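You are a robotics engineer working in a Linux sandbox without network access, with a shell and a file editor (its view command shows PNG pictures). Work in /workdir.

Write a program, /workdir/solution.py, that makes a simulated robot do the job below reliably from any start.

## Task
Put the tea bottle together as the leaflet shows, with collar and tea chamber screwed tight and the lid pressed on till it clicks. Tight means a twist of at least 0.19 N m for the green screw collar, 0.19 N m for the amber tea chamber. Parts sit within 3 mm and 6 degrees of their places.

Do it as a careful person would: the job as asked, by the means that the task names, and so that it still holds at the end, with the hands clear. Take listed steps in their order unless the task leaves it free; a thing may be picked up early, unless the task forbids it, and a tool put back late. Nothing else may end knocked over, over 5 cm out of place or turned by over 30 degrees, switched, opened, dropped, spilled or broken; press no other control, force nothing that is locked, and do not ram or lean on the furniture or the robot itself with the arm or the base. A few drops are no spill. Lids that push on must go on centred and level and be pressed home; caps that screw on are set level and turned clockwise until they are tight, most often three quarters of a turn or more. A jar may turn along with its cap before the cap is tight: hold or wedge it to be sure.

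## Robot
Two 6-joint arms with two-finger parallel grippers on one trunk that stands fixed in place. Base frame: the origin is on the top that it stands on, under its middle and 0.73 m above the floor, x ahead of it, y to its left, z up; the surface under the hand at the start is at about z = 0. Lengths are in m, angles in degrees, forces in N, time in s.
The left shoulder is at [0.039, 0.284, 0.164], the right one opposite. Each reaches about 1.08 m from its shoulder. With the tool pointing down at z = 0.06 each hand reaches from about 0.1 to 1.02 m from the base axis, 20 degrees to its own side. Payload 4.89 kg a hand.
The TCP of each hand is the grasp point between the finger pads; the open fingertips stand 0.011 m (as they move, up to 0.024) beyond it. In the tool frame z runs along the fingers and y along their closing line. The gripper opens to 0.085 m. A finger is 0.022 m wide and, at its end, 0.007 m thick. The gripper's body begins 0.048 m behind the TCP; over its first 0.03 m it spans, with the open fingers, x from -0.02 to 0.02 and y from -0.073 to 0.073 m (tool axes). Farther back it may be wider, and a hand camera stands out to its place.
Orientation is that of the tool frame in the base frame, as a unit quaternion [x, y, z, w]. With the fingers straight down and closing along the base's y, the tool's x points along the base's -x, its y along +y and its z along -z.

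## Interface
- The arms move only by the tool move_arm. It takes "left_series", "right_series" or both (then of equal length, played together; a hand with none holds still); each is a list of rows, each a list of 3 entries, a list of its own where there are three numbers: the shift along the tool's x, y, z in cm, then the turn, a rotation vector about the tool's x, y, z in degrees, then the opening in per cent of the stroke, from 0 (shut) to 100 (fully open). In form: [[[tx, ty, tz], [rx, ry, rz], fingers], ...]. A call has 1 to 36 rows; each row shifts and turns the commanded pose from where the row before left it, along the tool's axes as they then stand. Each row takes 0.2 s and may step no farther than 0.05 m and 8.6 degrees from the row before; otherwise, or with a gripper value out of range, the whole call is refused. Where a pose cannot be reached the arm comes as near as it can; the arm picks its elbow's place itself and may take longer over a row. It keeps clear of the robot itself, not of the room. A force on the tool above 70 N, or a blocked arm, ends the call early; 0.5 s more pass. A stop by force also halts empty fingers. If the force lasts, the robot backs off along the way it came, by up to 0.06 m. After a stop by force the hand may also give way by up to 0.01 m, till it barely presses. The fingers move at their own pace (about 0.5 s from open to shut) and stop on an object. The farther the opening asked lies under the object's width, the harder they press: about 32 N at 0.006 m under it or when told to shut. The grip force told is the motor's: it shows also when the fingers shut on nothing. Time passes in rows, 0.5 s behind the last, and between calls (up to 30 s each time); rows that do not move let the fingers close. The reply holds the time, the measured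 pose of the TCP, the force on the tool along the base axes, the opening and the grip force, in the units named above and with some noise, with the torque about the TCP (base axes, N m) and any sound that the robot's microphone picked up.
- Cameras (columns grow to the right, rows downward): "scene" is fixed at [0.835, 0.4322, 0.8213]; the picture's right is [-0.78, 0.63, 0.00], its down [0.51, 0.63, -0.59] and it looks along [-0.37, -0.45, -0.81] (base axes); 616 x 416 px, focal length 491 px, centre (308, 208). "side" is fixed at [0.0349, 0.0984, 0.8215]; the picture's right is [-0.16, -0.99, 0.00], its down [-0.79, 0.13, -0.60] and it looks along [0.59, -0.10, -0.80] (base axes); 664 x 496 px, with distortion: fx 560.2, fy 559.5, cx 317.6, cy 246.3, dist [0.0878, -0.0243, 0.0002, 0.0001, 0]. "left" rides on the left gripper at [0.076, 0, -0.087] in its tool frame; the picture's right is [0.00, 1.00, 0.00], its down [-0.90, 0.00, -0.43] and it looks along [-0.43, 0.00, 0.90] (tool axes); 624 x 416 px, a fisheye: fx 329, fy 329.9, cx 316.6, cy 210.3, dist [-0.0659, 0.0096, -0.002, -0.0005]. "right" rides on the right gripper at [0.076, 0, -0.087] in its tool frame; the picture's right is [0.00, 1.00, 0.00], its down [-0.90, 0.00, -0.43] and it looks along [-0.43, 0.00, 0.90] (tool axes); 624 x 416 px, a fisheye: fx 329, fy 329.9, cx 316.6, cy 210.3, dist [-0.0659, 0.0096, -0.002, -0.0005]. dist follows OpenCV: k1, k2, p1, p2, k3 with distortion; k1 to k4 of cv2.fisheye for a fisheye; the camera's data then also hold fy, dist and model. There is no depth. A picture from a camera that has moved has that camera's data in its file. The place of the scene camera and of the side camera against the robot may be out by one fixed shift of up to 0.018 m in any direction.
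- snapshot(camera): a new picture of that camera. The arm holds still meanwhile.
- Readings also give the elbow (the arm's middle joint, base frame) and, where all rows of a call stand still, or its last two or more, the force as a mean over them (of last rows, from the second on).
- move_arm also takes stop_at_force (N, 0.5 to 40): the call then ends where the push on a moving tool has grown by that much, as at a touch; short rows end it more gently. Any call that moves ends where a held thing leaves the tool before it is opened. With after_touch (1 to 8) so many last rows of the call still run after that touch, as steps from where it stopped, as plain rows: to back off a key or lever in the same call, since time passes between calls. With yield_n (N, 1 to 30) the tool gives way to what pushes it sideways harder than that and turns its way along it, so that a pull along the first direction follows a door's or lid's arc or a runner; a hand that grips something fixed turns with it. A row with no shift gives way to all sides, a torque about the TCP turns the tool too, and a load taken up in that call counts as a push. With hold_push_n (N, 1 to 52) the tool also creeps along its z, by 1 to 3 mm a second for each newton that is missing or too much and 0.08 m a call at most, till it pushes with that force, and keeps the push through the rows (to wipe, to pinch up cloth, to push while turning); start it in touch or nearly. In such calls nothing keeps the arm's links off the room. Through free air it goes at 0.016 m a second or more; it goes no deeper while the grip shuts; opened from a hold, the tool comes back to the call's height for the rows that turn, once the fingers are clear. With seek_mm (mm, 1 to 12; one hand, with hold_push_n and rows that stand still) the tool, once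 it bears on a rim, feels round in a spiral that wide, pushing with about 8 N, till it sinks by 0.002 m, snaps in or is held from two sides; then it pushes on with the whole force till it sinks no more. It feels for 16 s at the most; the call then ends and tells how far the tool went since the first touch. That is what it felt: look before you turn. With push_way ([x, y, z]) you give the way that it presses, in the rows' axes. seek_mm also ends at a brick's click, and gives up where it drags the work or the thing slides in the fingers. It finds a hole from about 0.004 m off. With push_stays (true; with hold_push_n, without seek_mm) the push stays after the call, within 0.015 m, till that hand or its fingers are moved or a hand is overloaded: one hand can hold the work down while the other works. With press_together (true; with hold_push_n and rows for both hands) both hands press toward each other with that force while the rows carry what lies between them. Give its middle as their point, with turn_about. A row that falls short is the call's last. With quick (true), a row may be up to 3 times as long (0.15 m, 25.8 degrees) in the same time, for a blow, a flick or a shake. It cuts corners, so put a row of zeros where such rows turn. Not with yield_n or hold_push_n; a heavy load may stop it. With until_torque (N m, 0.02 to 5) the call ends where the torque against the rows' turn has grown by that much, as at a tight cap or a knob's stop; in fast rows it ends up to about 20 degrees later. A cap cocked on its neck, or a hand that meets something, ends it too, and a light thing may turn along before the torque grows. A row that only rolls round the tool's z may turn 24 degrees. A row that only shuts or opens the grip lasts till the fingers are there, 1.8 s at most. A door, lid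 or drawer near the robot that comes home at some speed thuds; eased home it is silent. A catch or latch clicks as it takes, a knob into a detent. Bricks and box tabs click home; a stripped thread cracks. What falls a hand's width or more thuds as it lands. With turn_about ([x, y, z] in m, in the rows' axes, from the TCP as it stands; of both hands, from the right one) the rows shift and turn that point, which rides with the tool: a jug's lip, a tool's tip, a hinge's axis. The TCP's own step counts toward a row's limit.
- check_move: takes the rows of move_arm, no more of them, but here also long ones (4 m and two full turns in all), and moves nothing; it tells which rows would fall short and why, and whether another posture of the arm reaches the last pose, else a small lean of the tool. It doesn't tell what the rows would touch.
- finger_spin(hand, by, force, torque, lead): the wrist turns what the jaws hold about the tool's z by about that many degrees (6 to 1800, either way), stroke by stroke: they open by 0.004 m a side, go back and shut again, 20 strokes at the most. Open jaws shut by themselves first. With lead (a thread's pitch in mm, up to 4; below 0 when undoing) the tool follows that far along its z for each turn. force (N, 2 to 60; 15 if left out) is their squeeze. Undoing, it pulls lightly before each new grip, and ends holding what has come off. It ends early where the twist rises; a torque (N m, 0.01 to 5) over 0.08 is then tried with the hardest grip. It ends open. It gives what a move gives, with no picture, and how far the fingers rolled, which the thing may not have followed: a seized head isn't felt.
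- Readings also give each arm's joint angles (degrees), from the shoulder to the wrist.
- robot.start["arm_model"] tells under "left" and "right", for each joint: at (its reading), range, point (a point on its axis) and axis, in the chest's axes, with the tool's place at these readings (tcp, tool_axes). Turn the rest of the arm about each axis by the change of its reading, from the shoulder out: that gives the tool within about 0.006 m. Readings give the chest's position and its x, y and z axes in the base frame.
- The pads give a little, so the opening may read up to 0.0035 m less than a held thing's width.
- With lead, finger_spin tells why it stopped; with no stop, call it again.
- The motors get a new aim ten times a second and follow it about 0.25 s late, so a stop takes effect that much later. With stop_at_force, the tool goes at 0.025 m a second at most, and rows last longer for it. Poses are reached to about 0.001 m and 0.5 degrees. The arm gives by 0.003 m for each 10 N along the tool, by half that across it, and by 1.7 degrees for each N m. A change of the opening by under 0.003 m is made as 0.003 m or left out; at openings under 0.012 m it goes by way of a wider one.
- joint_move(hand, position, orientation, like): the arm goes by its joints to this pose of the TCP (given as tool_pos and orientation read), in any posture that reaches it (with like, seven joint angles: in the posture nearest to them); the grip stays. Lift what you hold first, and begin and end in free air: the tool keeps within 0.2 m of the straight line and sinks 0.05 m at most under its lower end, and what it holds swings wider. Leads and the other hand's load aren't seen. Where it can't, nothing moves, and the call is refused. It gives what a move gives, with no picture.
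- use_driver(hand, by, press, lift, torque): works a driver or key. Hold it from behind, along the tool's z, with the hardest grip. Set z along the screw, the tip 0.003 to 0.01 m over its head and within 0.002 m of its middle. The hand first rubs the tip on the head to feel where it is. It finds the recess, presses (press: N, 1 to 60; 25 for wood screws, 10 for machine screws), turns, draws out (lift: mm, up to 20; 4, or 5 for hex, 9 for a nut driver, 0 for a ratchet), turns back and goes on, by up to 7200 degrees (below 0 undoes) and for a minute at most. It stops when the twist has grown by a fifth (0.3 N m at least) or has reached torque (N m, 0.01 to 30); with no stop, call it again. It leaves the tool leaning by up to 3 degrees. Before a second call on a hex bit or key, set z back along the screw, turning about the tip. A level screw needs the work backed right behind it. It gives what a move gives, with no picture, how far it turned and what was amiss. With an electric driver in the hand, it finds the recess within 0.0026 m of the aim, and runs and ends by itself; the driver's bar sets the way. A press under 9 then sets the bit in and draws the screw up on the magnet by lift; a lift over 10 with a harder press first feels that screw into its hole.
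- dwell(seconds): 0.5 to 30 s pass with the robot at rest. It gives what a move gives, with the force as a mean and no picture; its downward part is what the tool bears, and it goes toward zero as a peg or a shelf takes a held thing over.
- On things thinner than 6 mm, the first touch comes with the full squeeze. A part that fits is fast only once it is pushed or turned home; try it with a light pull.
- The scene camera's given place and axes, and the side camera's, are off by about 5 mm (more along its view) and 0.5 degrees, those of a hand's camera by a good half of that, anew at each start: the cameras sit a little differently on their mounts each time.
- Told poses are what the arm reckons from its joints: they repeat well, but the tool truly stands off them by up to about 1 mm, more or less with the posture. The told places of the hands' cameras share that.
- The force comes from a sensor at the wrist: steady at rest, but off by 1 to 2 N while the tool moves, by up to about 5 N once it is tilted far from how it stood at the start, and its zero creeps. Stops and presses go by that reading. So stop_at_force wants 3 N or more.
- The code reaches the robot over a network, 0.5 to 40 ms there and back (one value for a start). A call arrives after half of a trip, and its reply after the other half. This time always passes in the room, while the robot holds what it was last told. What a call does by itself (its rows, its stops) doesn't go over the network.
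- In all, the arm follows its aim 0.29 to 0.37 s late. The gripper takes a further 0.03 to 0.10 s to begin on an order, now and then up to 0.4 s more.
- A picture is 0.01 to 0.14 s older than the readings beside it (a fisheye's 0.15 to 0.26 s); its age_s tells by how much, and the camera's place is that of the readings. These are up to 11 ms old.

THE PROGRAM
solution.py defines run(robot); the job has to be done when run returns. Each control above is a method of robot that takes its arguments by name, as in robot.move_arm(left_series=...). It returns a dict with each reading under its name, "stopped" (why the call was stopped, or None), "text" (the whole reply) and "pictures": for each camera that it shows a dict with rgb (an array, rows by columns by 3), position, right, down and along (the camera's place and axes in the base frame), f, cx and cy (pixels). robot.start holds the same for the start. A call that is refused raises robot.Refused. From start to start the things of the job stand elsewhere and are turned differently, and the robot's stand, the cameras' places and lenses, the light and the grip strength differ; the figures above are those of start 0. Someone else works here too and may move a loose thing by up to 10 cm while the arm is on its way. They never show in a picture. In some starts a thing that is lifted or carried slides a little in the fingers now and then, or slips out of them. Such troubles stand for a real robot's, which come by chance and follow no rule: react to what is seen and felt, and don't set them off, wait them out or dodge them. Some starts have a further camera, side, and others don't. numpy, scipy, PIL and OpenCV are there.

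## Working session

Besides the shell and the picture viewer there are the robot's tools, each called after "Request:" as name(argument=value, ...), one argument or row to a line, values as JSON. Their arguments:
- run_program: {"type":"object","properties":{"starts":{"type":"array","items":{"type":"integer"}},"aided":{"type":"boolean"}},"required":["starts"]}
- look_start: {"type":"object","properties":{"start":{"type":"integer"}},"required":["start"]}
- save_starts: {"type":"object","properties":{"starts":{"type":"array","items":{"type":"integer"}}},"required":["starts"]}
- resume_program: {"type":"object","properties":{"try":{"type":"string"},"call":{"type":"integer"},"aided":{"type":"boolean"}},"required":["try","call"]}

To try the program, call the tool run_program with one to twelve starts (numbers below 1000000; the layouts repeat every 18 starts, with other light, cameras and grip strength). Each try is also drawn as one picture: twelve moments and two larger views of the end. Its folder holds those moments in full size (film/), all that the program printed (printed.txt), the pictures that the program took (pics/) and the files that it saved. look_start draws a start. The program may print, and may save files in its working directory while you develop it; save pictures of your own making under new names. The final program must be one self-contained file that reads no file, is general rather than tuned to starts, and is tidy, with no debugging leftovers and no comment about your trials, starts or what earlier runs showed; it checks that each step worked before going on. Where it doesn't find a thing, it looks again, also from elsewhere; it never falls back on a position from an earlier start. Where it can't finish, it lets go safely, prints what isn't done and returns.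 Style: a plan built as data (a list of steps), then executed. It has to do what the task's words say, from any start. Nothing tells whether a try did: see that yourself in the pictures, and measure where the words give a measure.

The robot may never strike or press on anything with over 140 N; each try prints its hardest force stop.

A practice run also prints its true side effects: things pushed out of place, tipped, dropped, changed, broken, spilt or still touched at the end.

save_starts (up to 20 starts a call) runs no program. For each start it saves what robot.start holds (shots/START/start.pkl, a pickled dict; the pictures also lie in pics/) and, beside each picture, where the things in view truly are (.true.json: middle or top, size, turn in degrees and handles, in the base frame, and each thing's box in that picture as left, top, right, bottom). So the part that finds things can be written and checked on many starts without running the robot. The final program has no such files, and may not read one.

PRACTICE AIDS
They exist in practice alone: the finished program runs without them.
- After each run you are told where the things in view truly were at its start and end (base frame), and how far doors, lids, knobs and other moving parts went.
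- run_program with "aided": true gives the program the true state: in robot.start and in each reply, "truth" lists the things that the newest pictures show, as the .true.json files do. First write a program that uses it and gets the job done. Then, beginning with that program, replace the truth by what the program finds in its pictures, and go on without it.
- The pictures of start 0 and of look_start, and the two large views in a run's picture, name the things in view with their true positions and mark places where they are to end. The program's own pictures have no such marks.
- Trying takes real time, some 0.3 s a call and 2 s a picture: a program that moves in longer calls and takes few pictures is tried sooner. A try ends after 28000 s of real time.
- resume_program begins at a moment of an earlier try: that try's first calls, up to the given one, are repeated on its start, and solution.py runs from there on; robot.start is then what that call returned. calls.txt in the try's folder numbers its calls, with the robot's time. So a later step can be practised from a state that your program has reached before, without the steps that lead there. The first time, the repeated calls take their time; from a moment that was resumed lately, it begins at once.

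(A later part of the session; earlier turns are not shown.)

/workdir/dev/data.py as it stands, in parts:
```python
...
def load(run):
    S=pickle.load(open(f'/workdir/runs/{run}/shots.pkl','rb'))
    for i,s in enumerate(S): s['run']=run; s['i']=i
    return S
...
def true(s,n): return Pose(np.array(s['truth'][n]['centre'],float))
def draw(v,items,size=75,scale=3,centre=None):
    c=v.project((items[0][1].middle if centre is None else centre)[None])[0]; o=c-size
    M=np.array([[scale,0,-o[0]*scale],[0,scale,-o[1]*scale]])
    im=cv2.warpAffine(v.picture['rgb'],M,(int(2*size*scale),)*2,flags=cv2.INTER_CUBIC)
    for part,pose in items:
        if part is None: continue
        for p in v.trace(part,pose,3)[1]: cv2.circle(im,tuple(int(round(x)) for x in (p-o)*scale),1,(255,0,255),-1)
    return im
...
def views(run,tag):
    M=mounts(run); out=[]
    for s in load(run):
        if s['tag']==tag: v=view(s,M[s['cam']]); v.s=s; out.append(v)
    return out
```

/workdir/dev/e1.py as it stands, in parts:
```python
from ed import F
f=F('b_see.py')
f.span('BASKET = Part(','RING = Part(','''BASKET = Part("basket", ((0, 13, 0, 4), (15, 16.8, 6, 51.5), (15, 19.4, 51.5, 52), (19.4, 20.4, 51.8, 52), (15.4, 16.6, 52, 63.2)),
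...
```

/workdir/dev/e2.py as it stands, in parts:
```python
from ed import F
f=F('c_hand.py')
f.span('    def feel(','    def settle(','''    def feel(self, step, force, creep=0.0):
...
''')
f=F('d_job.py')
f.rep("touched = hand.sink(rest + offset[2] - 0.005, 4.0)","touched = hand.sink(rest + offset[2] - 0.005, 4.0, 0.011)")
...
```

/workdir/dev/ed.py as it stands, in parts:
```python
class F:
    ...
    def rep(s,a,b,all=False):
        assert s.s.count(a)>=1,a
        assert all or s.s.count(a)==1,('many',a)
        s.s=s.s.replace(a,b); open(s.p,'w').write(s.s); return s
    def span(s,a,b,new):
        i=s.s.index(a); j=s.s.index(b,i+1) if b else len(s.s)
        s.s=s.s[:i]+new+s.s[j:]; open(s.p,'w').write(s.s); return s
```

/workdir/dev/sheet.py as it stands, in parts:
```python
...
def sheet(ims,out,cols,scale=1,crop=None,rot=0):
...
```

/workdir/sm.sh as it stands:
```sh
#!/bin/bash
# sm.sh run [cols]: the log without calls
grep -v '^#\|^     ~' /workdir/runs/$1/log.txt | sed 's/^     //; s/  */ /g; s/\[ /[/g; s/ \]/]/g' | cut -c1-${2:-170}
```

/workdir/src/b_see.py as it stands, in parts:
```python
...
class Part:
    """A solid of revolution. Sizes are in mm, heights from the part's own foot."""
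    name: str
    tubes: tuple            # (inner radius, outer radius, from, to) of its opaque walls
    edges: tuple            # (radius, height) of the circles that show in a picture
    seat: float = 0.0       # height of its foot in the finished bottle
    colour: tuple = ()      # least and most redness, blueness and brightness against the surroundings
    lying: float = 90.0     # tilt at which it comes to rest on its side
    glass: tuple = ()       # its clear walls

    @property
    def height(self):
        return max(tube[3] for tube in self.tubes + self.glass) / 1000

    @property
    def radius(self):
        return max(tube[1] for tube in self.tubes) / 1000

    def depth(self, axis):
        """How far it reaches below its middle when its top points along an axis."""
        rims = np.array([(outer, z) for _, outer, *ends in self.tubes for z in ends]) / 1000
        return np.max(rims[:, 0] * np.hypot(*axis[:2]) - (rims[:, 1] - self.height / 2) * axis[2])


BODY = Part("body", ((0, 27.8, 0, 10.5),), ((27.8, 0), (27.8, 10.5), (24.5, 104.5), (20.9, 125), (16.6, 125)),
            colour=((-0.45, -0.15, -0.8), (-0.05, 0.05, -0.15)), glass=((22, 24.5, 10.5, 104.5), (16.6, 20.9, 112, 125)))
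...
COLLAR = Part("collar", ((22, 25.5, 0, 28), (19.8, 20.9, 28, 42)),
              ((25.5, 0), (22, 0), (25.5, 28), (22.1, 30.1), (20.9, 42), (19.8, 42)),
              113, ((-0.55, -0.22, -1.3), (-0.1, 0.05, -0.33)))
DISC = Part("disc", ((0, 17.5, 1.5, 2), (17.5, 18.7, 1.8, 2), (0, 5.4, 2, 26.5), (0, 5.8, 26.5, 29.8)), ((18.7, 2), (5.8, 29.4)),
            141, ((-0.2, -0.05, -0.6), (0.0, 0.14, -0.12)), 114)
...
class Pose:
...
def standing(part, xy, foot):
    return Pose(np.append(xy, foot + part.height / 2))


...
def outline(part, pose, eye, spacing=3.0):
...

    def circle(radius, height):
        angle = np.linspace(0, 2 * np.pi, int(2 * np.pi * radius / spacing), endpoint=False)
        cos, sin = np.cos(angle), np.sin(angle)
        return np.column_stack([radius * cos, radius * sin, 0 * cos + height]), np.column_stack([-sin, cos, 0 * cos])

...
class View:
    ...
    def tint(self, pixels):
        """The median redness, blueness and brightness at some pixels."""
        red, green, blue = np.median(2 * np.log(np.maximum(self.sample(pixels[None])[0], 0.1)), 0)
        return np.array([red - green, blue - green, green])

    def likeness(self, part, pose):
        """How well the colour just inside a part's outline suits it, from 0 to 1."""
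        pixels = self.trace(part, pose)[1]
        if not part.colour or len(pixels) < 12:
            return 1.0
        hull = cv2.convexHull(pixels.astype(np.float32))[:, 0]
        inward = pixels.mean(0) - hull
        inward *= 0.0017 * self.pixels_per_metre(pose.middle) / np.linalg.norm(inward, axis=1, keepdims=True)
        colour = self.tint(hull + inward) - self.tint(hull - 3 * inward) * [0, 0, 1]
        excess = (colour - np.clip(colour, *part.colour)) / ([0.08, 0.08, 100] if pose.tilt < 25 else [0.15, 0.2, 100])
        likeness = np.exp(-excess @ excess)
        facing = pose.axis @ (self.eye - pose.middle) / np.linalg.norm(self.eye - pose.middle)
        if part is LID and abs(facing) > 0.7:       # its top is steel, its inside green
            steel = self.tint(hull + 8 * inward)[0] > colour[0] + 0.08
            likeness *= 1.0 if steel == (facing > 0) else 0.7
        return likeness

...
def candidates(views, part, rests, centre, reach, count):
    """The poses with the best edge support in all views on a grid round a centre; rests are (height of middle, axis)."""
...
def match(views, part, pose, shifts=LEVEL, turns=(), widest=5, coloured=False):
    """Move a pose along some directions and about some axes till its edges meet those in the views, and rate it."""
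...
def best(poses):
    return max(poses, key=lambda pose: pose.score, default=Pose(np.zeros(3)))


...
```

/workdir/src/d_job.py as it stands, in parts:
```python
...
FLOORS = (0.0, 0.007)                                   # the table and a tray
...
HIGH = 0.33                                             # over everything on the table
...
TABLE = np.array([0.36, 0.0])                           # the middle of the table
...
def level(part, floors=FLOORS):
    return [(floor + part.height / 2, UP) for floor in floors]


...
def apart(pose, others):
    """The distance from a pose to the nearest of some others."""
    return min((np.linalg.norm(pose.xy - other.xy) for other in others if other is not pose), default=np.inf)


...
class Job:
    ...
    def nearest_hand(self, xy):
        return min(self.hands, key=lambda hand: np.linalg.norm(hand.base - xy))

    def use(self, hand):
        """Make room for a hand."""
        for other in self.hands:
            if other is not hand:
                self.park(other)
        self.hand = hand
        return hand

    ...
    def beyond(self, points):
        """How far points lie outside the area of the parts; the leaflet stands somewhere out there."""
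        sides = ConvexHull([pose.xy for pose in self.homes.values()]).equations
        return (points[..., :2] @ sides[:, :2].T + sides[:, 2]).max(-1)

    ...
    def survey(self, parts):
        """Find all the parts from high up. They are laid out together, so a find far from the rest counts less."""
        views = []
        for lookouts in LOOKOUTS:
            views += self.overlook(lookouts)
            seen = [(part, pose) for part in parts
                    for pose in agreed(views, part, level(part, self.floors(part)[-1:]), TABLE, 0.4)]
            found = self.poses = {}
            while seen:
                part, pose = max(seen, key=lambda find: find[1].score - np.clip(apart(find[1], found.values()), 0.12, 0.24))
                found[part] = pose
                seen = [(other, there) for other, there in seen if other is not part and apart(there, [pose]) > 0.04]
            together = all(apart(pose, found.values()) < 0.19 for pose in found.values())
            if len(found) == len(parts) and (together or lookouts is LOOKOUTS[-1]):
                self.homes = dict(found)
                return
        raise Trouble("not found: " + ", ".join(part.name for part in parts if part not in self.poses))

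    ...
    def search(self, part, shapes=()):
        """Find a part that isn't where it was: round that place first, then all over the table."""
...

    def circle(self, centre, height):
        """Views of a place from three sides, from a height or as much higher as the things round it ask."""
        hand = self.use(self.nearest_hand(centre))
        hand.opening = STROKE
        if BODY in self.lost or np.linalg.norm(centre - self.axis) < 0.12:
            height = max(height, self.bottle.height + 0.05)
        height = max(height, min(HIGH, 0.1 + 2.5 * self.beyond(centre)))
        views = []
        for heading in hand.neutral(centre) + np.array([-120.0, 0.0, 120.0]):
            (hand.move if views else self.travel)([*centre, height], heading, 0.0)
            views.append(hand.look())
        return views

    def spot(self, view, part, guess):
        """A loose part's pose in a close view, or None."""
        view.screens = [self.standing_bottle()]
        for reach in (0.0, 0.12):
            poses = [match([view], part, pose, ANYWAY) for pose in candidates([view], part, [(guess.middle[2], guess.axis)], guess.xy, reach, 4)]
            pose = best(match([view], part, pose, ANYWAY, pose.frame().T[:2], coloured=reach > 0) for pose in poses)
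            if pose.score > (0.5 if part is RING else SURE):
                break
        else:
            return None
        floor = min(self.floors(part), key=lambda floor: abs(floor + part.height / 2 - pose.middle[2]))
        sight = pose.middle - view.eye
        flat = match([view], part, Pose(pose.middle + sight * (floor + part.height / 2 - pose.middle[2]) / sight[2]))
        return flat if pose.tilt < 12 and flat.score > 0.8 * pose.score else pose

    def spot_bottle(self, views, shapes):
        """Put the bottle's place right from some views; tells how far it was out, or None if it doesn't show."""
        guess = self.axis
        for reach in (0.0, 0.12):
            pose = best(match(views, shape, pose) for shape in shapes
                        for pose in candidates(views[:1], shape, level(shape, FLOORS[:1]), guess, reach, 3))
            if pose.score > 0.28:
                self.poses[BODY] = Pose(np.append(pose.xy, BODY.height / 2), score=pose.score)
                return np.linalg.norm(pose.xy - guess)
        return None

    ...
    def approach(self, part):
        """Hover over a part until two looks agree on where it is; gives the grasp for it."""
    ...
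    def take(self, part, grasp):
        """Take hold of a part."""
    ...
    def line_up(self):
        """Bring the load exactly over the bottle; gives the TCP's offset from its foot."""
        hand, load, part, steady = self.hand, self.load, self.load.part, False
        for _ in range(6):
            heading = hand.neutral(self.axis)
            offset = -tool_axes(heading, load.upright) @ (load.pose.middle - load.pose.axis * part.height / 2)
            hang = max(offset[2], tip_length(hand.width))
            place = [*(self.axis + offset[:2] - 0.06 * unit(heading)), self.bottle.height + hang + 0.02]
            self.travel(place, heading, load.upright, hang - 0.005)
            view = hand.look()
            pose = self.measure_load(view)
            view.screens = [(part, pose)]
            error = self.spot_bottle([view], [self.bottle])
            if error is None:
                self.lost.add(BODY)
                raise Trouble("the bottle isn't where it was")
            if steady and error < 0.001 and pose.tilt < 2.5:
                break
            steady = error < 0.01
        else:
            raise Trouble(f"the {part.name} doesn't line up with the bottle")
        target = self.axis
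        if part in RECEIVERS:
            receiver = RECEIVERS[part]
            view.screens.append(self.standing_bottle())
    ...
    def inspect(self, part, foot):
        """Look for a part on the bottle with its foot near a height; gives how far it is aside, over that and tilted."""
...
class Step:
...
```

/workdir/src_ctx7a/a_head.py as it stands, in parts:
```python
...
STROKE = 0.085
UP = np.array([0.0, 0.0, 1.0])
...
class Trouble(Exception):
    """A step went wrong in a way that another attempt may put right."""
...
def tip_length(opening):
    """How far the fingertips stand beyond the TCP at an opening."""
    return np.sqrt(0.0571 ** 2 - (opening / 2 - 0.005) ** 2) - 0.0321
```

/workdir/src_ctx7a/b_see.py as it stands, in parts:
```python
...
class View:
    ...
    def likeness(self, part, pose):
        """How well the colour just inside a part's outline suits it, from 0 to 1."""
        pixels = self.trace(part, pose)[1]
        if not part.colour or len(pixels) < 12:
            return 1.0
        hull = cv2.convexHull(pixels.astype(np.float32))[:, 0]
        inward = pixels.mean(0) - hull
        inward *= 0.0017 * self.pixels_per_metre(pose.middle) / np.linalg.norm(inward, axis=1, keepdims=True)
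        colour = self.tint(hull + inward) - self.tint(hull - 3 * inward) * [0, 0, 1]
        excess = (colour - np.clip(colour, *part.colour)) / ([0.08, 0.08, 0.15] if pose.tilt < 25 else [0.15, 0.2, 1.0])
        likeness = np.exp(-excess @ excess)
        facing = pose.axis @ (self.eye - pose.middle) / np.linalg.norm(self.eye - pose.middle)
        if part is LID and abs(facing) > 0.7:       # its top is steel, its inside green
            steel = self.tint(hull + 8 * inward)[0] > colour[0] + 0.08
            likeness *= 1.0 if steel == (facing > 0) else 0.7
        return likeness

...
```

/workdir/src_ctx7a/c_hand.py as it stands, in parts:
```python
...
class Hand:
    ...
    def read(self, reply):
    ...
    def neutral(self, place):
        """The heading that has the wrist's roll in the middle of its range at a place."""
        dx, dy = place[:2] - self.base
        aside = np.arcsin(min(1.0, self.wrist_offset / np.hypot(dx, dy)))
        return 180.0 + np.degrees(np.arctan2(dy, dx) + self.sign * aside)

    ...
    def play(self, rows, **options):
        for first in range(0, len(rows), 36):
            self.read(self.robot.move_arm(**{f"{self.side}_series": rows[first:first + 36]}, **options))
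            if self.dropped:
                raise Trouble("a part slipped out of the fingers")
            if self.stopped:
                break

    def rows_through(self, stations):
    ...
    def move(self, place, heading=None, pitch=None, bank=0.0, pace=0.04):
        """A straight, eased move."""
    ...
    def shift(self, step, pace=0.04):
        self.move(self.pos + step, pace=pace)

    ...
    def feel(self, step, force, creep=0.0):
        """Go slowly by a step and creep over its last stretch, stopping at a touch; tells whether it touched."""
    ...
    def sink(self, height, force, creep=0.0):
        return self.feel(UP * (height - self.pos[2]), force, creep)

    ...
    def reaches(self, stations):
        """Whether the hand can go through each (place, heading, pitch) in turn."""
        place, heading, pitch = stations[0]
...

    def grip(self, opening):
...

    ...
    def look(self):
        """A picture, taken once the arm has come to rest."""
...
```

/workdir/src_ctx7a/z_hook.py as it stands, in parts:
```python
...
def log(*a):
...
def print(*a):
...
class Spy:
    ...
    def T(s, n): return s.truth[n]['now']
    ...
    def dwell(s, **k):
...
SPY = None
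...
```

```bash
cd /workdir; cat > dev/t4.py <<'EOF'
import glob,re
for d in sorted(glob.glob('/workdir/runs/03[46]*')):
    L=open(d+'/log.txt').read()
    for m in re.finditer(r'> line_up\s+\[\s*(\S+)\s+(\S+)\s+(\S+?)\s*\]\n-- lower disc\n(#.*?\| (\S+) (\S+) (\S+) .*?F(\[.*?\]).*)\n((?:     ~.*\n)*)',L):
        z=float(m[7])-float(m[3]); ins=re.search(r'> inspect disc (.*)',L[m.end():])
        print(d[-3:],'foot %.1f'%z,m[8],'TOUCH' in m[4],re.findall(r'disc \[.*?\] tilt (\d+)',m[9]),re.sub(r'\s+',' ',ins[1])[20:] if ins else '')
EOF
python3 dev/t4.py
```

```text
200 foot 140.5 [0.6,-0.2,0.4] True ['2'] tilt 4.3 sc 0.49 ERR [ 0.7 0.9 -0.1] ttilt 4 | 0.0 -0.0
201 foot 137.6 [1.1,0.3,1.6] True ['1'] lt 3.3 sc 0.45 ERR [ 0.9 -0.7 -0.7] ttilt 2 | 0.4 -0.6
202 foot 140.8 [0.9,-0.2,0.7] True ['2'] tilt 3.9 sc 0.46 ERR [-0.5 -0.4 -0.7] ttilt 5 | 0.1 -0.6
203 foot 140.6 [0.2,0.4,0.6] True ['0'] tilt 0.1 sc 0.44 ERR [ 0.7 -0.6 1. ] ttilt 0 | 0.7 1.1
204 foot 140.8 [-0.1,-0.4,1.3] True ['0'] tilt 1.0 sc 0.46 ERR [ 0.3 -0.2 -0.3] ttilt 0 | 0.4 -0.2
205 foot 140.8 [-0.1,0.7,0.6] True ['2'] ilt 5.8 sc 0.42 ERR [-0.3 0.3 -0.2] ttilt 6 | 0.7 -0.1
206 foot 140.8 [-0.3,-0.6,1.1] True ['0'] ilt 1.1 sc 0.42 ERR [ 0.5 0.3 -0.6] ttilt 0 | 0.3 -0.5
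207 foot 140.8 [-0.8,-0.4,1.2] True ['1'] tilt 2.0 sc 0.43 ERR [ 0.1 1.1 -0.1] ttilt 2 | 0.2 -0.0
208 foot 140.9 [0.8,0.9,1.0] True ['0'] ilt 0.5 sc 0.41 ERR [-0. -0.6 -0.6] ttilt 0 | 0.4 -0.5
209 foot 140.7 [-0.7,0.1,0.9] True ['1'] tilt 1.2 sc 0.48 ERR [0.6 1.3 0.2] ttilt 2 | 0.3 0.3
210 foot 140.8 [0.8,0.6,0.5] True ['1'] tilt 5.5 sc 0.42 ERR [ 0.8 -0.8 -0.3] ttilt 4 | 0.9 -0.2
211 foot 140.3 [0.2,0.8,0.0] True ['0'] lt 1.4 sc 0.43 ERR [ 1. -0.3 -0.2] ttilt 0 | 0.8 -0.1
400 foot 141.6 [0.8,0.6,1.8] True ['1'] ilt 6.1 sc 0.49 ERR [ 1.1 -1. -0.7] ttilt 6 | 0.5 -0.6
400 foot 139.8 [1.3,0.5,1.2] True ['1'] tilt 5.2 sc 0.49 ERR [-1.5 -0.2 -0.1] ttilt 4 | 0.4 0.0
401 foot 141.0 [-0.1,-0.1,0.9] True ['0'] tilt 2.8 sc 0.46 ERR [ 0.9 -1.2 -0.4] ttilt 2 | 0.7 -0.3
402 foot 140.8 [-0.1,0.0,0.6] True ['1'] tilt 2.3 sc 0.49 ERR [ 0.5 0.9 -1. ] ttilt 3 | 0.3 -0.9
404 foot 135.9 [0.4,1.4,2.4] False ['0'] ilt 5.6 sc 0.45 ERR [-1.5 0. -0.2] ttilt 4 | 0.6 -0.1
404 foot 148.2 [0.0,1.0,1.9] True ['1'] ilt 5.6 sc 0.45 ERR [-1.5 0. -0.2] ttilt 4 | 0.6 -0.1
404 foot 139.5 [-0.4,0.4,3.2] True ['0'] ilt 5.6 sc 0.45 ERR [-1.5 0. -0.2] ttilt 4 | 0.6 -0.1
405 foot 140.9 [-0.7,0.5,1.0] True ['0'] tilt 1.9 sc 0.40 ERR [ 0.6 -0.8 -1. ] ttilt 3 | 0.6 -0.9
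406 foot 140.5 [-0.1,0.2,1.8] True ['0'] tilt 0.7 sc 0.48 ERR [0.9 0.4 0.1] ttilt 0 | 0.5 0.2
407 foot 140.8 [0.5,-0.1,1.4] True ['0'] tilt 0.8 sc 0.42 ERR [-0.4 0.8 0. ] ttilt 0 | 0.4 0.1
408 foot 140.7 [-0.4,0.0,0.9] True ['0'] tilt 1.3 sc 0.46 ERR [ 1.9 -0.8 -0.7] ttilt 0 | 0.4 -0.6
409 foot 141.0 [0.0,-0.4,0.7] True ['0'] ilt 1.4 sc 0.45 ERR [ 1.1 -0.5 0.5] ttilt 0 | 0.5 0.6
410 foot 140.4 [-0.6,0.4,0.8] True ['0'] lt 1.0 sc 0.49 ERR [-0.3 -0.5 -0.1] ttilt 0 | 0.4 -0.0
411 foot 141.1 [-0.5,0.0,1.0] True ['1'] tilt 2.5 sc 0.43 ERR [ 0.3 -0.3 -0.5] ttilt 3 | 0.5 -0.4
```

```bash
cd /workdir/dev; cat > t5.py <<'EOF'
from data import *
from dataclasses import replace
ims=[]
for run in ('036_start402','036_start404'):
    vs=[v for v in views(run,'line_up ') if v.s['truth']['disc']['centre'][2]>0.17]
    v=vs[-1]; t=true(v.s,'collar'); m=match([v],COLLAR,t)
    ims.append(draw(v,[(None,m)],52,4.6,m.middle+[0,0,.01]))
    v=views(run,'inspect disc')[-1]; ims.append(draw(v,[(None,m)],62,3.86,m.middle+[0,0,.015]))
v=views('036_start402','approach collar')[-1]; ims.insert(2,draw(v,[(None,m)],62,3.86,true(v.s,'collar').middle))
v=views('036_start402','approach disc')[-1]; ims.append(draw(v,[(None,m)],62,3.86,true(v.s,'disc').middle))
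sheet([cv2.resize(i,(478,478)) for i in ims],'../v/a.png',3)
EOF
python3 t5.py
```

```text
(no output)
```

View /workdir/v/a.png

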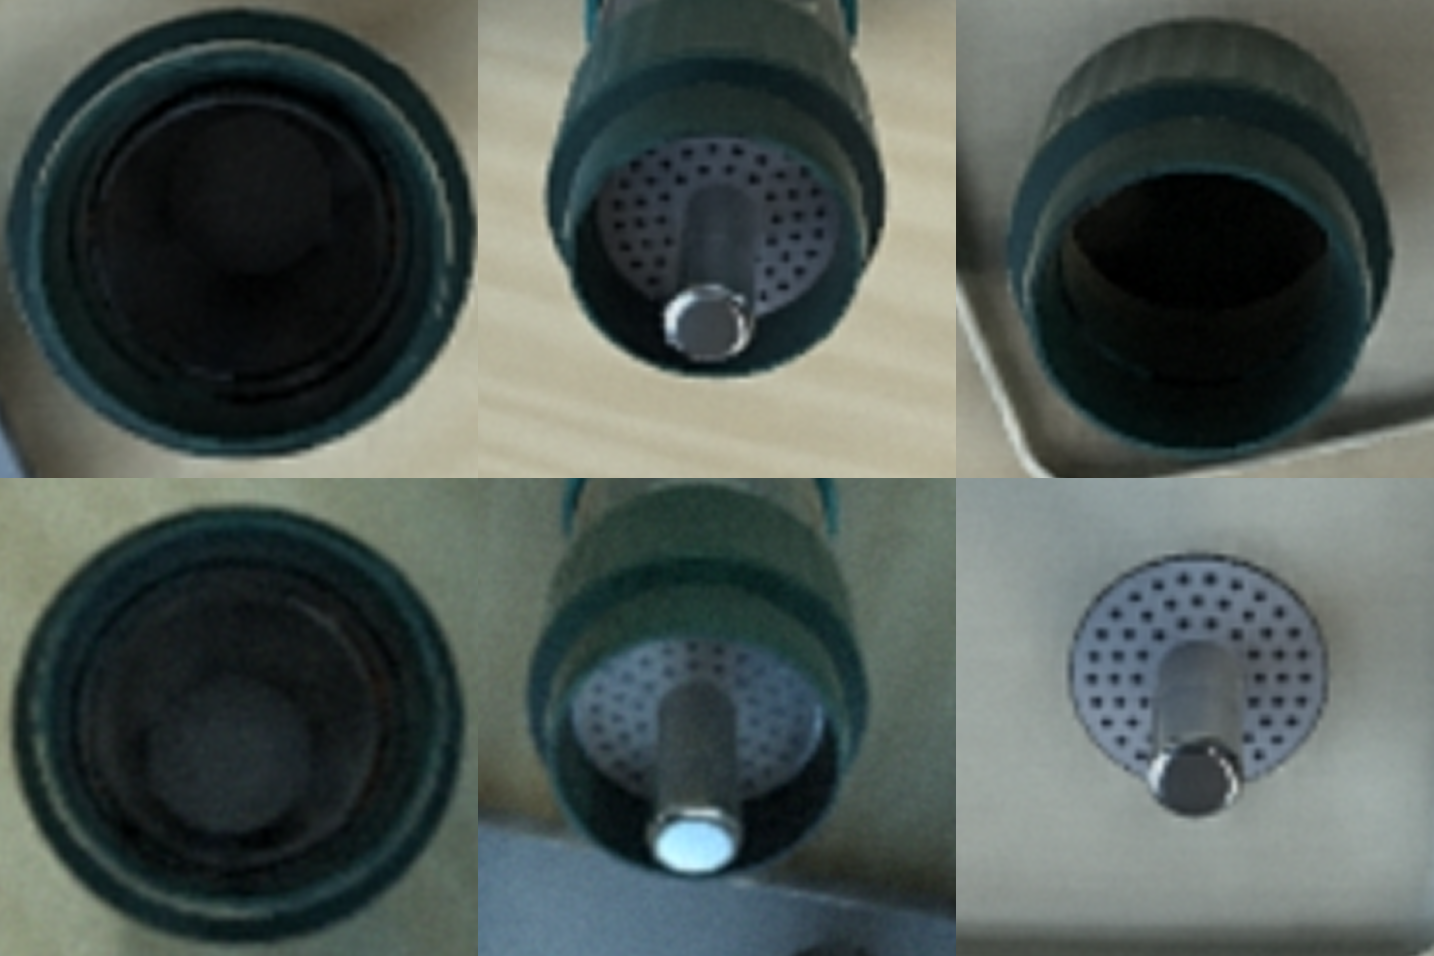

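```bash
cd /workdir/dev; cp /tmp/b_see.bak ../src/b_see.py; cat > e3.py <<'EOF'
from ed import F
import re
f=F('b_see.py')
f.rep("# least and most redness, blueness and brightness against the surroundings","# least and most redness and blueness")
f.s=re.sub(r'\(\((-?[\d.]+), (-?[\d.]+), -[\d.]+\), \((-?[\d.]+), (-?[\d.]+), -?[\d.]+\)\)',r'((\1, \2), (\3, \4))',f.s)
f.rep('"""The median redness, blueness and brightness at some pixels."""','"""The median redness and blueness at some pixels."""')
f.rep("return np.array([red - green, blue - green, green])","return np.array([red - green, blue - green])")
f.rep("colour = self.tint(hull + inward) - self.tint(hull - 3 * inward) * [0, 0, 1]","colour = self.tint(hull + inward)")
f.rep("([0.08, 0.08, 0.15] if pose.tilt < 25 else [0.15, 0.2, 1.0])","([0.08, 0.08] if pose.tilt < 25 else [0.15, 0.2])")
f=F('c_hand.py')
f.rep('''            if self.stopped:
                break
''','''            if "out of reach" in self.text:
                raise Trouble(f"the {self.side} hand doesn't reach")
            if self.stopped:
                break
''')
f=F('d_job.py')
f.rep("np.clip(apart(find[1], found.values()), 0.12, 0.24)","np.clip(apart(find[1], found.values()), 0.09, 0.21)")
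f.rep('''            pose = best(match(views, shape, pose) for shape in shapes
                        for pose in candidates(views[:1], shape, level(shape, FLOORS[:1]), guess, reach, 3))''','''            pose = best(match(views, shape, pose) for shape in shapes for pose in [standing(shape, guess, 0.0)]
                        + candidates(views[:1], shape, level(shape, FLOORS[:1]), guess, reach, 3))''')
f.rep("if steady and error < 0.001 and pose.tilt < 2.5:","if steady and error < 0.001 + 0.0003 * number and abs(load.upright - hand.pitch) < 2.5:")
f.rep('''        for _ in range(6):
            heading = hand.neutral(self.axis)
            offset''','''        for number in range(6):
            heading = hand.neutral(self.axis)
            offset''')
f.span('    def circle(','    def spot(','''    def circle(self, centre, height):
        """Views of a place from three sides, from a height or as much higher as the things round it ask."""
        turns = np.array([-120.0, 0.0, 120.0])
        hand = self.use(self.nearest_hand(centre))
        hand.opening = STROKE
        for share in (0.0, 0.15, 0.3, 0.5, 0.75):
            xy = centre + share * (TABLE - centre)
            near = BODY in self.lost or np.linalg.norm(xy - self.axis) < 0.12
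            place = np.append(xy, max(height, near * (self.bottle.height + 0.05), min(HIGH, 0.1 + 2.5 * self.beyond(xy))))
            if hand.reaches([(place, heading, 0.0) for heading in hand.neutral(xy) + turns]):
                break
        views = []
        for heading in hand.neutral(xy) + turns:
            (hand.move if views else self.travel)(place, heading, 0.0)
            views.append(hand.look())
        return views

''')
EOF
python3 e3.py; grep -n 'Part("\|^      *[0-9c(]' ../src/b_see.py | sed -n 1,18p | cut -c1-170; cat > ../src/x11.py <<'EOF'

def disc_test(self, part):
    def tilt():
        self.hand.read(self.robot.dwell(seconds=1.5)); self.hand.shift(0.001 * UP); t = SPY.T('disc'); return t['tilt'], round(t['centre'][2] * 1000)
    for k in range(12):
        mode = k % 3
        self.take(part, self.approach(part)); hand = self.hand
        offset = self.line_up(); pre = SPY.T('disc')['tilt']
        foot = part.seat / 1000 + offset[2]
        touched = hand.sink(foot + (-0.005, 0.0012, 0.003)[mode], 4.0, 0.008); z = hand.pos[2] - offset[2]; held = SPY.T('disc')['tilt']
        hand.grip(0.016); self.load = None; t0 = tilt()
        self.poses[part] = standing(part, self.axis, part.seat / 1000)
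        hand.move([*hand.pos[:2], hand.pos[2]], None, 0.0)
        hand.sink(0.143 + tip_length(0.016) - 0.003, 4.0, 0.008); zp = hand.pos[2] - tip_length(0.016); tp = SPY.T('disc')['tilt']
        hand.feel(0.004 * UP, 10.0, 0.004); t1 = tilt()
        hand.shift(0.03 * UP); r = self.inspect(part, part.seat / 1000); t2 = tilt()
        log('RESULT mode', mode, 'pre', pre, 'touch', touched, 'z %.1f' % (z * 1000), 'held', held, 'free', t0, 'pressed at %.1f' % (zp * 1000), tp, 'after', t1, t2, 'seen %.1f' % r[2])
Job.disc_test = disc_test
PLAN = PLAN[:9] + [Step("disc test", "disc_test", DISC)]
ATTEMPTS = 2
EOF
cd ..; ./b.sh a_head.py b_see.py c_hand.py d_job.py x11.py
```

```text
30:BODY = Part("body", ((0, 27.8, 0, 10.5),), ((27.8, 0), (27.8, 10.5), (24.5, 104.5), (20.9, 125), (16.6, 125)),
31:            colour=((-0.45, -0.15), (-0.05, 0.05)), glass=((22, 24.5, 10.5, 104.5), (16.6, 20.9, 112, 125)))
32:SLEEVE = Part("sleeve", ((25.4, 28, 0, 55.3),), ((28, 0), (25.4, 0), (28, 55.3), (25.4, 55.3)),
33:              10, ((-1.6, -0.12), (-0.6, 0.2)))
34:BASKET = Part("basket", ((0, 13, 0, 4), (15, 16.8, 6, 51.5), (15, 19.4, 51.5, 52), (19.4, 20.4, 51.8, 52), (15.4, 16.6, 52, 63.2)),
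35:              ((13, 0), (16.8, 7), (20.4, 52), (15.4, 63.2)), 75, ((-0.32, -0.05), (-0.02, 0.17)), 85)
36:RING = Part("ring", ((17.5, 20.9, 0, 3.4),), (), 127, ((0.12, -0.8), (0.65, 0.05)))
37:COLLAR = Part("collar", ((22, 25.5, 0, 28), (19.8, 20.9, 28, 42)),
38:              ((25.5, 0), (22, 0), (25.5, 28), (22.1, 30.1), (20.9, 42), (19.8, 42)),
39:              113, ((-0.55, -0.22), (-0.1, 0.05)))
40:DISC = Part("disc", ((0, 17.5, 1.5, 2), (17.5, 18.7, 1.8, 2), (0, 5.4, 2, 26.5), (0, 5.8, 26.5, 29.8)), ((18.7, 2), (5.8, 29.4)),
41:            141, ((-0.2, -0.05), (0.0, 0.14)), 114)
42:CHAMBER = Part("chamber", ((23, 26, 0, 51.6), (20.4, 22.6, 51.6, 59.8)),
43:               ((26, 0), (23, 0), (26, 51.6), (22.6, 51.6), (22.6, 59.8), (20.4, 59.8)),
44:               141, ((0.08, -0.55), (0.33, -0.18)))
45:LID = Part("lid", ((24.5, 26.9, 0, 13.5), (0, 25, 13.5, 15.9)),
46:           ((26.9, 0), (24.5, 0), (24.5, 13.3), (26.9, 13.5), (25, 15.9), (21.1, 15.9)),
47:           193, ((-0.6, -0.17), (-0.15, 0.07)))
```

Request:
run_program(
  starts=[400,403,405,404],
  aided=true,
)

```text
start 400: the program ran to its end; ended at 1103 s after 831 calls; force stops 0; side effects: none; picture: runs/037_start400/film.png
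truly, at the start (base frame, m): tea bottle body middle [0.44, -0.064, 0.063], turned 115.0 degrees; teal grip sleeve middle [0.423, -0.289, 0.034], turned 91.0 degrees; steel strainer basket middle [0.421, -0.213, 0.038], turned 91.0 degrees; orange seal ring middle [0.521, -0.211, 0.021], turned 91.0 degrees; steel sieve disc middle [0.495, 0.188, 0.022], turned 94.0 degrees; green screw collar middle [0.5, 0.112, 0.028], turned 94.0 degrees; amber tea chamber middle [0.4, 0.106, 0.037], turned 94.0 degrees; tea bottle lid middle [0.395, 0.182, 0.015], turned 94.0 degrees; grey tea bottle tray middle [0.472, -0.25, 0.012], turned 91.0 degrees; cream tea bottle tray middle [0.448, 0.147, 0.007], turned 94.0 degrees; tea bottle leaflet middle [0.176, -0.099, 0.133], turned 96.0 degrees
truly, at the end (base frame, m): tea bottle body middle [0.446, -0.066, 0.063], turned 97.0 degrees; teal grip sleeve middle [0.446, -0.066, 0.038], turned 51.0 degrees; steel strainer basket middle [0.446, -0.066, 0.107], turned 115.0 degrees; orange seal ring middle [0.446, -0.066, 0.129], turned 87.0 degrees; steel sieve disc middle [0.446, -0.066, 0.156], turned 51.0 degrees; green screw collar middle [0.446, -0.066, 0.134], turned 62.0 degrees; amber tea chamber middle [0.4, 0.106, 0.037], turned 94.0 degrees; tea bottle lid middle [0.395, 0.182, 0.015], turned 94.0 degrees; grey tea bottle tray middle [0.472, -0.25, 0.012], turned 91.0 degrees; cream tea bottle tray middle [0.448, 0.147, 0.007], turned 94.0 degrees; tea bottle leaflet middle [0.176, -0.099, 0.133], turned 96.0 degrees
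hang the basket in the body: a part slipped out of the fingers
the bottle is put together

start 403: the program ran to its end; ended at 1043 s after 791 calls; force stops 0; side effects: none; picture: runs/037_start403/film.png
truly, at the start (base frame, m): tea bottle body middle [0.184, 0.04, 0.063], turned -54.0 degrees; teal grip sleeve middle [0.238, 0.235, 0.034], turned -94.0 degrees; steel strainer basket middle [0.233, 0.159, 0.038], turned -94.0 degrees; orange seal ring middle [0.133, 0.166, 0.021], turned -94.0 degrees; steel sieve disc middle [0.143, -0.234, 0.022], turned -91.0 degrees; green screw collar middle [0.145, -0.158, 0.028], turned -91.0 degrees; amber tea chamber middle [0.245, -0.16, 0.037], turned -91.0 degrees; tea bottle lid middle [0.243, -0.236, 0.015], turned -91.0 degrees; tea bottle leaflet middle [0.478, -0.06, 0.133], turned -105.0 degrees
truly, at the end (base frame, m): tea bottle body middle [0.18, 0.04, 0.063], turned -62.0 degrees; teal grip sleeve middle [0.181, 0.04, 0.038], turned -140.0 degrees; steel strainer basket middle [0.18, 0.04, 0.107], turned -125.0 degrees; orange seal ring middle [0.18, 0.039, 0.129], turned -109.0 degrees; steel sieve disc middle [0.181, 0.041, 0.156], turned -15.0 degrees; green screw collar middle [0.18, 0.04, 0.134], turned -122.0 degrees; amber tea chamber middle [0.245, -0.16, 0.037], turned -91.0 degrees; tea bottle lid middle [0.243, -0.236, 0.015], turned -91.0 degrees; tea bottle leaflet middle [0.478, -0.06, 0.133], turned -105.0 degrees; yellow t-shirt middle [0.383, 0.535, 0.011], its own corners (two of the hem, then the upper outer ends) [[0.493, 0.563, 0.013], [0.492, 0.487, 0.008], [0.413, 0.469, 0.009], [0.413, 0.598, 0.011]], the middle of its top edge [0.495, 0.54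, 0.009], 28% lying open
the bottle is put together

start 405: the program ran to its end; ended at 1149 s after 831 calls; force stops 0; side effects: none; picture: runs/037_start405/film.png
truly, at the start (base frame, m): tea bottle body middle [0.203, -0.028, 0.063], turned -96.0 degrees; teal grip sleeve middle [0.234, 0.233, 0.034], turned -85.0 degrees; steel strainer basket middle [0.24, 0.157, 0.038], turned -85.0 degrees; orange seal ring middle [0.141, 0.15, 0.021], turned -85.0 degrees; steel sieve disc middle [0.124, -0.228, 0.022], turned -89.0 degrees; green screw collar middle [0.123, -0.152, 0.028], turned -89.0 degrees; amber tea chamber middle [0.222, -0.149, 0.037], turned -89.0 degrees; tea bottle lid middle [0.224, -0.225, 0.015], turned -89.0 degrees; tea bottle leaflet middle [0.491, -0.093, 0.133], turned -72.0 degrees
truly, at the end (base frame, m): tea bottle body middle [0.207, -0.028, 0.063], turned -110.0 degrees; teal grip sleeve middle [0.207, -0.028, 0.038], turned -138.0 degrees; steel strainer basket middle [0.207, -0.029, 0.106], turned -125.0 degrees; orange seal ring middle [0.207, -0.029, 0.129], turned -111.0 degrees; steel sieve disc middle [0.207, -0.028, 0.156], turned 166.0 degrees; green screw collar middle [0.207, -0.028, 0.134], turned -140.0 degrees; amber tea chamber middle [0.222, -0.149, 0.037], turned -89.0 degrees; tea bottle lid middle [0.224, -0.225, 0.015], turned -89.0 degrees; tea bottle leaflet middle [0.504, -0.092, 0.133], turned -75.0 degrees; yellow t-shirt middle [0.383, 0.535, 0.011], its own corners (two of the hem, then the upper outer ends) [[0.493, 0.563, 0.013], [0.492, 0.487, 0.008], [0.413, 0.469, 0.009], [0.413, 0.598, 0.011]], the middle of its top edge [0.495, 0.54, 0.009], 28% lying open
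disc test: a part slipped out of the fingers
disc test: the fingers met something on their way down to the disc
not done: disc test

start 404: the program ran to its end; ended at 540 s after 399 calls; force stops 0; side effects: none; picture: runs/037_start404/film.png
truly, at the start (base frame, m): tea bottle body middle [0.2, -0.014, 0.063], turned -128.0 degrees; teal grip sleeve middle [0.226, 0.235, 0.034], turned -92.0 degrees; steel strainer basket middle [0.223, 0.159, 0.038], turned -92.0 degrees; orange seal ring middle [0.124, 0.163, 0.021], turned -92.0 degrees; steel sieve disc middle [0.14, -0.227, 0.022], turned -92.0 degrees; green screw collar middle [0.143, -0.151, 0.028], turned -92.0 degrees; amber tea chamber middle [0.242, -0.155, 0.037], turned -92.0 degrees; tea bottle lid middle [0.24, -0.231, 0.015], turned -92.0 degrees; tea bottle leaflet middle [0.484, 0.014, 0.133], turned -71.0 degrees
truly, at the end (base frame, m): tea bottle body middle [0.198, -0.015, 0.063], turned -139.0 degrees; teal grip sleeve middle [0.198, -0.015, 0.038], turned -125.0 degrees; steel strainer basket middle [0.198, -0.015, 0.107], turned -138.0 degrees; orange seal ring middle [0.198, -0.015, 0.129], turned -124.0 degrees; steel sieve disc middle [0.203, -0.01, 0.154], turned -63.0 degrees; green screw collar middle [0.198, -0.015, 0.134], turned -92.0 degrees; amber tea chamber middle [0.242, -0.155, 0.037], turned -92.0 degrees; tea bottle lid middle [0.24, -0.231, 0.015], turned -92.0 degrees; tea bottle leaflet middle [0.484, 0.014, 0.133], turned -71.0 degrees; yellow t-shirt middle [0.383, 0.535, 0.011], its own corners (two of the hem, then the upper outer ends) [[0.493, 0.563, 0.013], [0.492, 0.487, 0.008], [0.413, 0.469, 0.009], [0.413, 0.598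, 0.011]], the middle of its top edge [0.495, 0.54, 0.009], 28% lying open
disc test: the fingers missed the disc
disc test: the fingers missed the disc
not done: disc test
```

```bash
cd /workdir; for r in runs/037*; do echo $r; grep -h 'RESULT\|PRINT\|Error' $r/log.txt | cut -c8-140; done
```

```text
runs/037_start400
ang the basket in the body: a part slipped out of the fingers
mode 0 pre 0 touch True z 141.5 held 0 free (2,156) pressed at 149.0 2 after (2,156) (2,156) seen 2.3
mode 1 pre 5 touch False z 142.3 held 5 free (2,156) pressed at 148.3 2 after (2,156) (2,156) seen 1.5
mode 2 pre 1 touch False z 144.4 held 1 free (0,156) pressed at 148.5 0 after (0,156) (0,156) seen 1.3
mode 0 pre 1 touch True z 140.1 held 2 free (4,156) pressed at 148.5 4 after (4,156) (4,156) seen 5.1
mode 1 pre 2 touch False z 142.9 held 2 free (0,156) pressed at 148.5 0 after (0,156) (0,156) seen 1.6
mode 2 pre 1 touch False z 144.2 held 1 free (4,156) pressed at 148.3 4 after (4,156) (4,156) seen 4.7
mode 0 pre 0 touch True z 141.3 held 1 free (4,156) pressed at 148.3 4 after (4,156) (4,156) seen 4.1
mode 1 pre 0 touch False z 142.3 held 0 free (1,156) pressed at 148.3 1 after (1,156) (1,156) seen 1.5
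mode 2 pre 5 touch False z 144.3 held 5 free (1,156) pressed at 154.2 1 after (1,156) (1,156) seen 0.4
mode 0 pre 0 touch True z 140.6 held 0 free (3,156) pressed at 148.3 7 after (7,156) (7,156) seen 6.9
mode 1 pre 1 touch False z 142.4 held 1 free (3,156) pressed at 148.4 3 after (3,156) (3,156) seen 2.7
mode 2 pre 1 touch False z 144.4 held 1 free (1,156) pressed at 148.3 1 after (1,156) (1,156) seen 0.7
he bottle is put together
runs/037_start403
mode 0 pre 0 touch True z 140.7 held 0 free (2,156) pressed at 153.8 2 after (2,156) (2,156) seen 2.8
mode 1 pre 1 touch False z 141.9 held 1 free (5,156) pressed at 148.1 5 after (5,156) (5,156) seen 3.1
mode 2 pre 1 touch False z 143.9 held 1 free (2,156) pressed at 148.0 2 after (2,156) (2,156) seen 1.1
mode 0 pre 1 touch True z 141.5 held 1 free (3,156) pressed at 148.0 3 after (3,156) (3,156) seen 1.4
mode 1 pre 1 touch False z 142.5 held 1 free (0,156) pressed at 148.0 0 after (0,156) (0,156) seen 0.9
mode 2 pre 0 touch False z 144.6 held 0 free (3,156) pressed at 148.0 2 after (2,156) (2,156) seen 1.5
mode 0 pre 1 touch True z 142.3 held 1 free (2,156) pressed at 148.1 2 after (3,156) (3,156) seen 3.3
mode 1 pre 1 touch False z 142.1 held 1 free (3,156) pressed at 148.1 6 after (6,156) (6,156) seen 1.8
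mode 2 pre 2 touch False z 143.6 held 2 free (3,156) pressed at 148.1 3 after (3,156) (3,156) seen 2.0
mode 0 pre 3 touch True z 138.6 held 1 free (4,156) pressed at 148.2 4 after (4,156) (4,156) seen 3.9
mode 1 pre 1 touch False z 142.1 held 1 free (1,156) pressed at 148.1 1 after (1,156) (1,156) seen 1.2
mode 2 pre 1 touch False z 145.0 held 1 free (8,156) pressed at 147.9 8 after (8,156) (8,156) seen 6.3
he bottle is put together
runs/037_start404
mode 0 pre 0 touch True z 147.7 held 3 free (53,156) pressed at 154.3 59 after (59,154) (59,154) seen 29.5
isc test: the fingers missed the disc
isc test: the fingers missed the disc
ot done: disc test
runs/037_start405
mode 0 pre 0 touch True z 140.4 held 0 free (0,156) pressed at 153.5 0 after (0,156) (0,156) seen 1.6
mode 1 pre 2 touch False z 142.1 held 2 free (0,156) pressed at 147.4 1 after (1,156) (1,156) seen 1.1
mode 2 pre 1 touch False z 144.0 held 1 free (0,156) pressed at 147.3 0 after (0,156) (0,156) seen 1.6
mode 0 pre 1 touch True z 140.3 held 1 free (2,155) pressed at 147.4 2 after (2,156) (2,156) seen 3.7
mode 1 pre 1 touch False z 142.1 held 1 free (3,156) pressed at 147.4 4 after (4,156) (4,156) seen 4.4
mode 2 pre 1 touch False z 143.6 held 1 free (2,156) pressed at 147.4 2 after (2,156) (2,156) seen 3.1
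mode 0 pre 1 touch True z 143.6 held 2 free (2,155) pressed at 147.3 2 after (2,156) (2,156) seen 2.8
mode 1 pre 0 touch False z 142.3 held 0 free (4,156) pressed at 147.4 4 after (4,156) (4,156) seen 3.6
mode 2 pre 1 touch False z 144.7 held 1 free (2,156) pressed at 147.5 3 after (3,156) (3,156) seen 3.1
mode 0 pre 2 touch True z 140.0 held 2 free (4,156) pressed at 147.4 6 after (6,156) (6,156) seen 5.5
mode 1 pre 7 touch True z 150.2 held 6 free (55,156) pressed at 156.6 42 after (42,157) (42,157) seen 35.4
isc test: a part slipped out of the fingers
isc test: the fingers met something on their way down to the disc
ot done: disc test
```

```bash
cd /workdir; grep -n '~ leaflet' -B7 runs/037_start405/log.txt | grep -v snap | cut -c1-170 | head -40; ./sm.sh 037_start405 | head -12; awk '/===== screw/{f=1} f{print}' runs/037_start404/log.txt | grep -v snap | awk '/approach disc/{f=1} f{print}' | cut -c1-170 | head -44
```

```text
1001-     > search disc [380.1  35.4  20.8] tilt 124.4 sc 0.29 ERR [ 173.1   63.4 -135.2] ttilt 1
1002--- stand_up disc
1003-     > choose disc left h169 p-5 room 15.0 at [367.  38.  45.]
1004--- take disc
1005-#825 t1138 L n15 | 367.5 38.1 330.6 h168 l5.1 F[-0.4,0.3,0.4] T-0.07 c52.0 w52.5 g0.2 
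1006-#826 t1141 L n9 | 368.0 38.4 70.8 h169 l5.3 F[-1.4,-0.2,2.5] T-0.05 c52.0 w52.5 g0.3 
1007:     ~ leaflet [0.503,-0.092,0.133] tilt 0 yaw -74.0
1008-#827 t1142 L n3 | 367.3 38.0 70.4 h169 l5.3 F[0.1,0.1,0.4] T-0.05 c52.0 w52.5 g0.1 
1009-#828 t1143 L n6 saf=4.0| 367.0 37.5 69.2 h169 l5.3 F[-0.3,0.0,-0.1] T-0.06 c52.0 w52.5 g0.0 r3: TOUCH
1010:     ~ leaflet [0.504,-0.092,0.133] tilt 0 yaw -75.0
===== survey 
> survey 
 sleeve [234.3 237.3 34.6] tilt 0.0 sc 0.58 ERR [0.3 4.3 0.6] ttilt 0
 basket [244. 160. 38.6] tilt 0.0 sc 0.49 ERR [4. 3. 0.6] ttilt 0
 ring [141.4 154.2 21.3] tilt 0.0 sc 0.49 ERR [0.4 4.2 0.3] ttilt 0
 collar [123.7 -151.3 28.] tilt 0.0 sc 0.56 ERR [0.7 0.7 0.] ttilt 0
 disc [126.4 -228. 21.9] tilt 0.0 sc 0.50 ERR [2.4 0. -0.1] ttilt 0
 lid [225.9 -225.5 15.] tilt 0.0 sc 0.53 ERR [1.9 -0.5 -0.] ttilt 0
 chamber [224.1 -149.1 36.9] tilt 0.0 sc 0.41 ERR [2.1 -0.1 -0.1] ttilt 0
 body [203.9 -26.2 62.5] tilt 0.0 sc 0.36 ERR [0.9 1.8 -0.5] ttilt 0
===== calibrate left
> spot_bottle 2.9 [206.7 -27.1 62.5] tilt 0.0 sc 0.32 ERR [3.7 0.9 -0.5] ttilt 0
-- approach disc
     > choose disc right h210 p14 room 15.0 at [ 145. -225.   48.]
#336 t460 R n1 | 201.0 -35.0 205.3 h283 l0.5 F[0.2,0.1,0.6] T0.00 c55.0 w55.0 g0.1 
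#337 t463 R n12 | 143.9 -224.3 205.3 h210 l14.0 F[0.0,1.0,1.8] T-0.01 c55.0 w55.0 g0.2 
#338 t464 R n6 | 145.0 -225.1 81.7 h210 l14.0 F[-0.3,0.4,2.7] T0.00 c55.0 w55.0 g0.0 
     > spot disc [ 138.7 -227.1   21.9] tilt 0.0 sc 0.44 ERR [-1.3 -0.1 -0.1] ttilt 0
#341 t466 R n1 | 144.0 -223.9 81.7 h210 l13.9 F[-0.3,0.2,2.8] T-0.02 c55.0 w55.0 g0.0 
     > spot disc [ 140.3 -225.3   14.9] tilt 0.0 sc 0.40 ERR [ 0.3  1.7 -7.1] ttilt 0
#344 t468 R n1 | 145.4 -222.4 74.8 h210 l14.0 F[-0.3,0.3,3.1] T-0.01 c55.0 w55.0 g0.0 
     > spot disc [ 140.6 -227.1   19.3] tilt 2.4 sc 0.46 ERR [ 0.6 -0.1 -2.7] ttilt 0
#347 t470 R n1 | 146.0 -224.4 80.1 h210 l14.4 F[-0.5,0.8,2.3] T-0.02 c55.0 w55.0 g0.1 
     > spot disc [ 140.9 -226.8   14.9] tilt 0.0 sc 0.40 ERR [ 0.9  0.2 -7.1] ttilt 0
#350 t472 R n1 | 146.3 -223.0 74.4 h210 l14.2 F[0.0,1.0,1.8] T-0.01 c55.0 w55.0 g0.0 
     > spot disc [ 140.4 -225.    14.9] tilt 0.0 sc 0.41 ERR [ 0.4  2.  -7.1] ttilt 0
-- take disc
#353 t474 R n1 | 145.4 -222.3 61.5 h210 l14.2 F[-0.2,0.8,2.2] T-0.01 c30.0 w30.4 g0.0 
#354 t476 R n5 saf=4.0| 145.5 -222.5 41.3 h210 l14.2 F[-0.5,0.7,2.2] T0.03 c30.0 w30.4 g0.0 
#355 t477 R n3 | 145.5 -222.5 41.3 h210 l13.8 F[-0.3,0.7,2.4] T0.02 c0.0 w12.2 g26.3 
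-- line_up 
#356 t480 R n7 | 145.4 -222.1 216.7 h210 l13.9 F[-0.4,0.3,0.6] T-0.02 c0.0 w12.2 g25.7 
     ~ disc [0.139,-0.226,0.198] tilt 0 yaw -92.0
#357 t482 R n9 | 236.0 38.1 215.7 h233 l13.6 F[0.3,0.6,1.3] T-0.02 c0.0 w12.2 g25.9 
     ~ disc [0.232,0.032,0.196] tilt 0 yaw -69.0
#358 t483 R n1 | 236.5 36.5 216.4 h233 l14.3 F[-0.3,0.4,2.8] T-0.03 c0.0 w12.2 g25.8 
     > measure_load  disc [232.8  32.3 189.7] tilt 0.5 sc 0.39 ERR [ 0.8  1.3 -7.3] ttilt 0
     > spot_bottle  0.6 [197.3 -15.8  62.5] tilt 0.0 sc 0.50 ERR [-0.7 -0.8 -0.5] ttilt 0
#361 t485 R n1 | 236.6 36.9 216.0 h233 l13.8 F[-0.3,0.3,2.7] T-0.01 c0.0 w12.2 g26.0 
     > measure_load  disc [234.   32.1 189.8] tilt 0.2 sc 0.38 ERR [ 1.   1.1 -7.2] ttilt 0
     > spot_bottle  0.3 [197.1 -16.   62.5] tilt 0.0 sc 0.50 ERR [-0.9 -1.  -0.5] ttilt 0
#364 t487 R n4 | 200.0 -11.6 216.3 h233 l13.8 F[0.0,1.1,2.0] T0.00 c0.0 w12.2 g25.7 
     ~ disc [0.196,-0.017,0.197] tilt 0 yaw -69.0
#365 t488 R n1 | 200.3 -11.4 200.7 h233 l13.6 F[0.4,1.0,2.5] T-0.01 c0.0 w12.2 g25.5 
     ~ disc [0.196,-0.017,0.181] tilt 0 yaw -69.0
     > line_up  [ 3.4  4.5 41.3]
#366 t490 R n12 saf=4.0| 200.5 -10.9 189.0 h233 l13.6 F[-0.1,0.5,2.7] T-0.02 c0.0 w12.2 g25.8 r5: TOUCH
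     ~ disc [0.196,-0.017,0.17] tilt 3 yaw -69.0
#367 t491 R n3 | 200.5 -10.8 189.1 h233 l13.6 F[0.1,0.4,3.0] T-0.03 c16.0 w15.7 g0.0 
     ~ disc [0.206,-0.01,0.156] tilt 53 yaw -67.0
#369 t494 R n1 | 200.3 -10.9 190.3 h233 l13.8 F[0.1,0.3,2.2] T-0.01 c16.0 w15.7 g0.0 
#370 t496 R n4 | 200.3 -11.1 190.7 h233 l0.2 F[-0.4,0.0,1.0] T-0.01 c16.0 w15.7 g0.1 
     ~ disc [0.206,-0.01,0.155] tilt 57 yaw -65.0
#371 t497 R n12 saf=4.0| 200.8 -10.7 179.2 h233 l0.3 F[-0.1,0.2,2.7] T0.00 c16.0 w15.7 g0.0 r5: TOUCH
     ~ basket [0.199,-0.014,0.107] tilt 0 yaw -132.0
     ~ disc [0.204,-0.009,0.155] tilt 59 yaw -55.0
```

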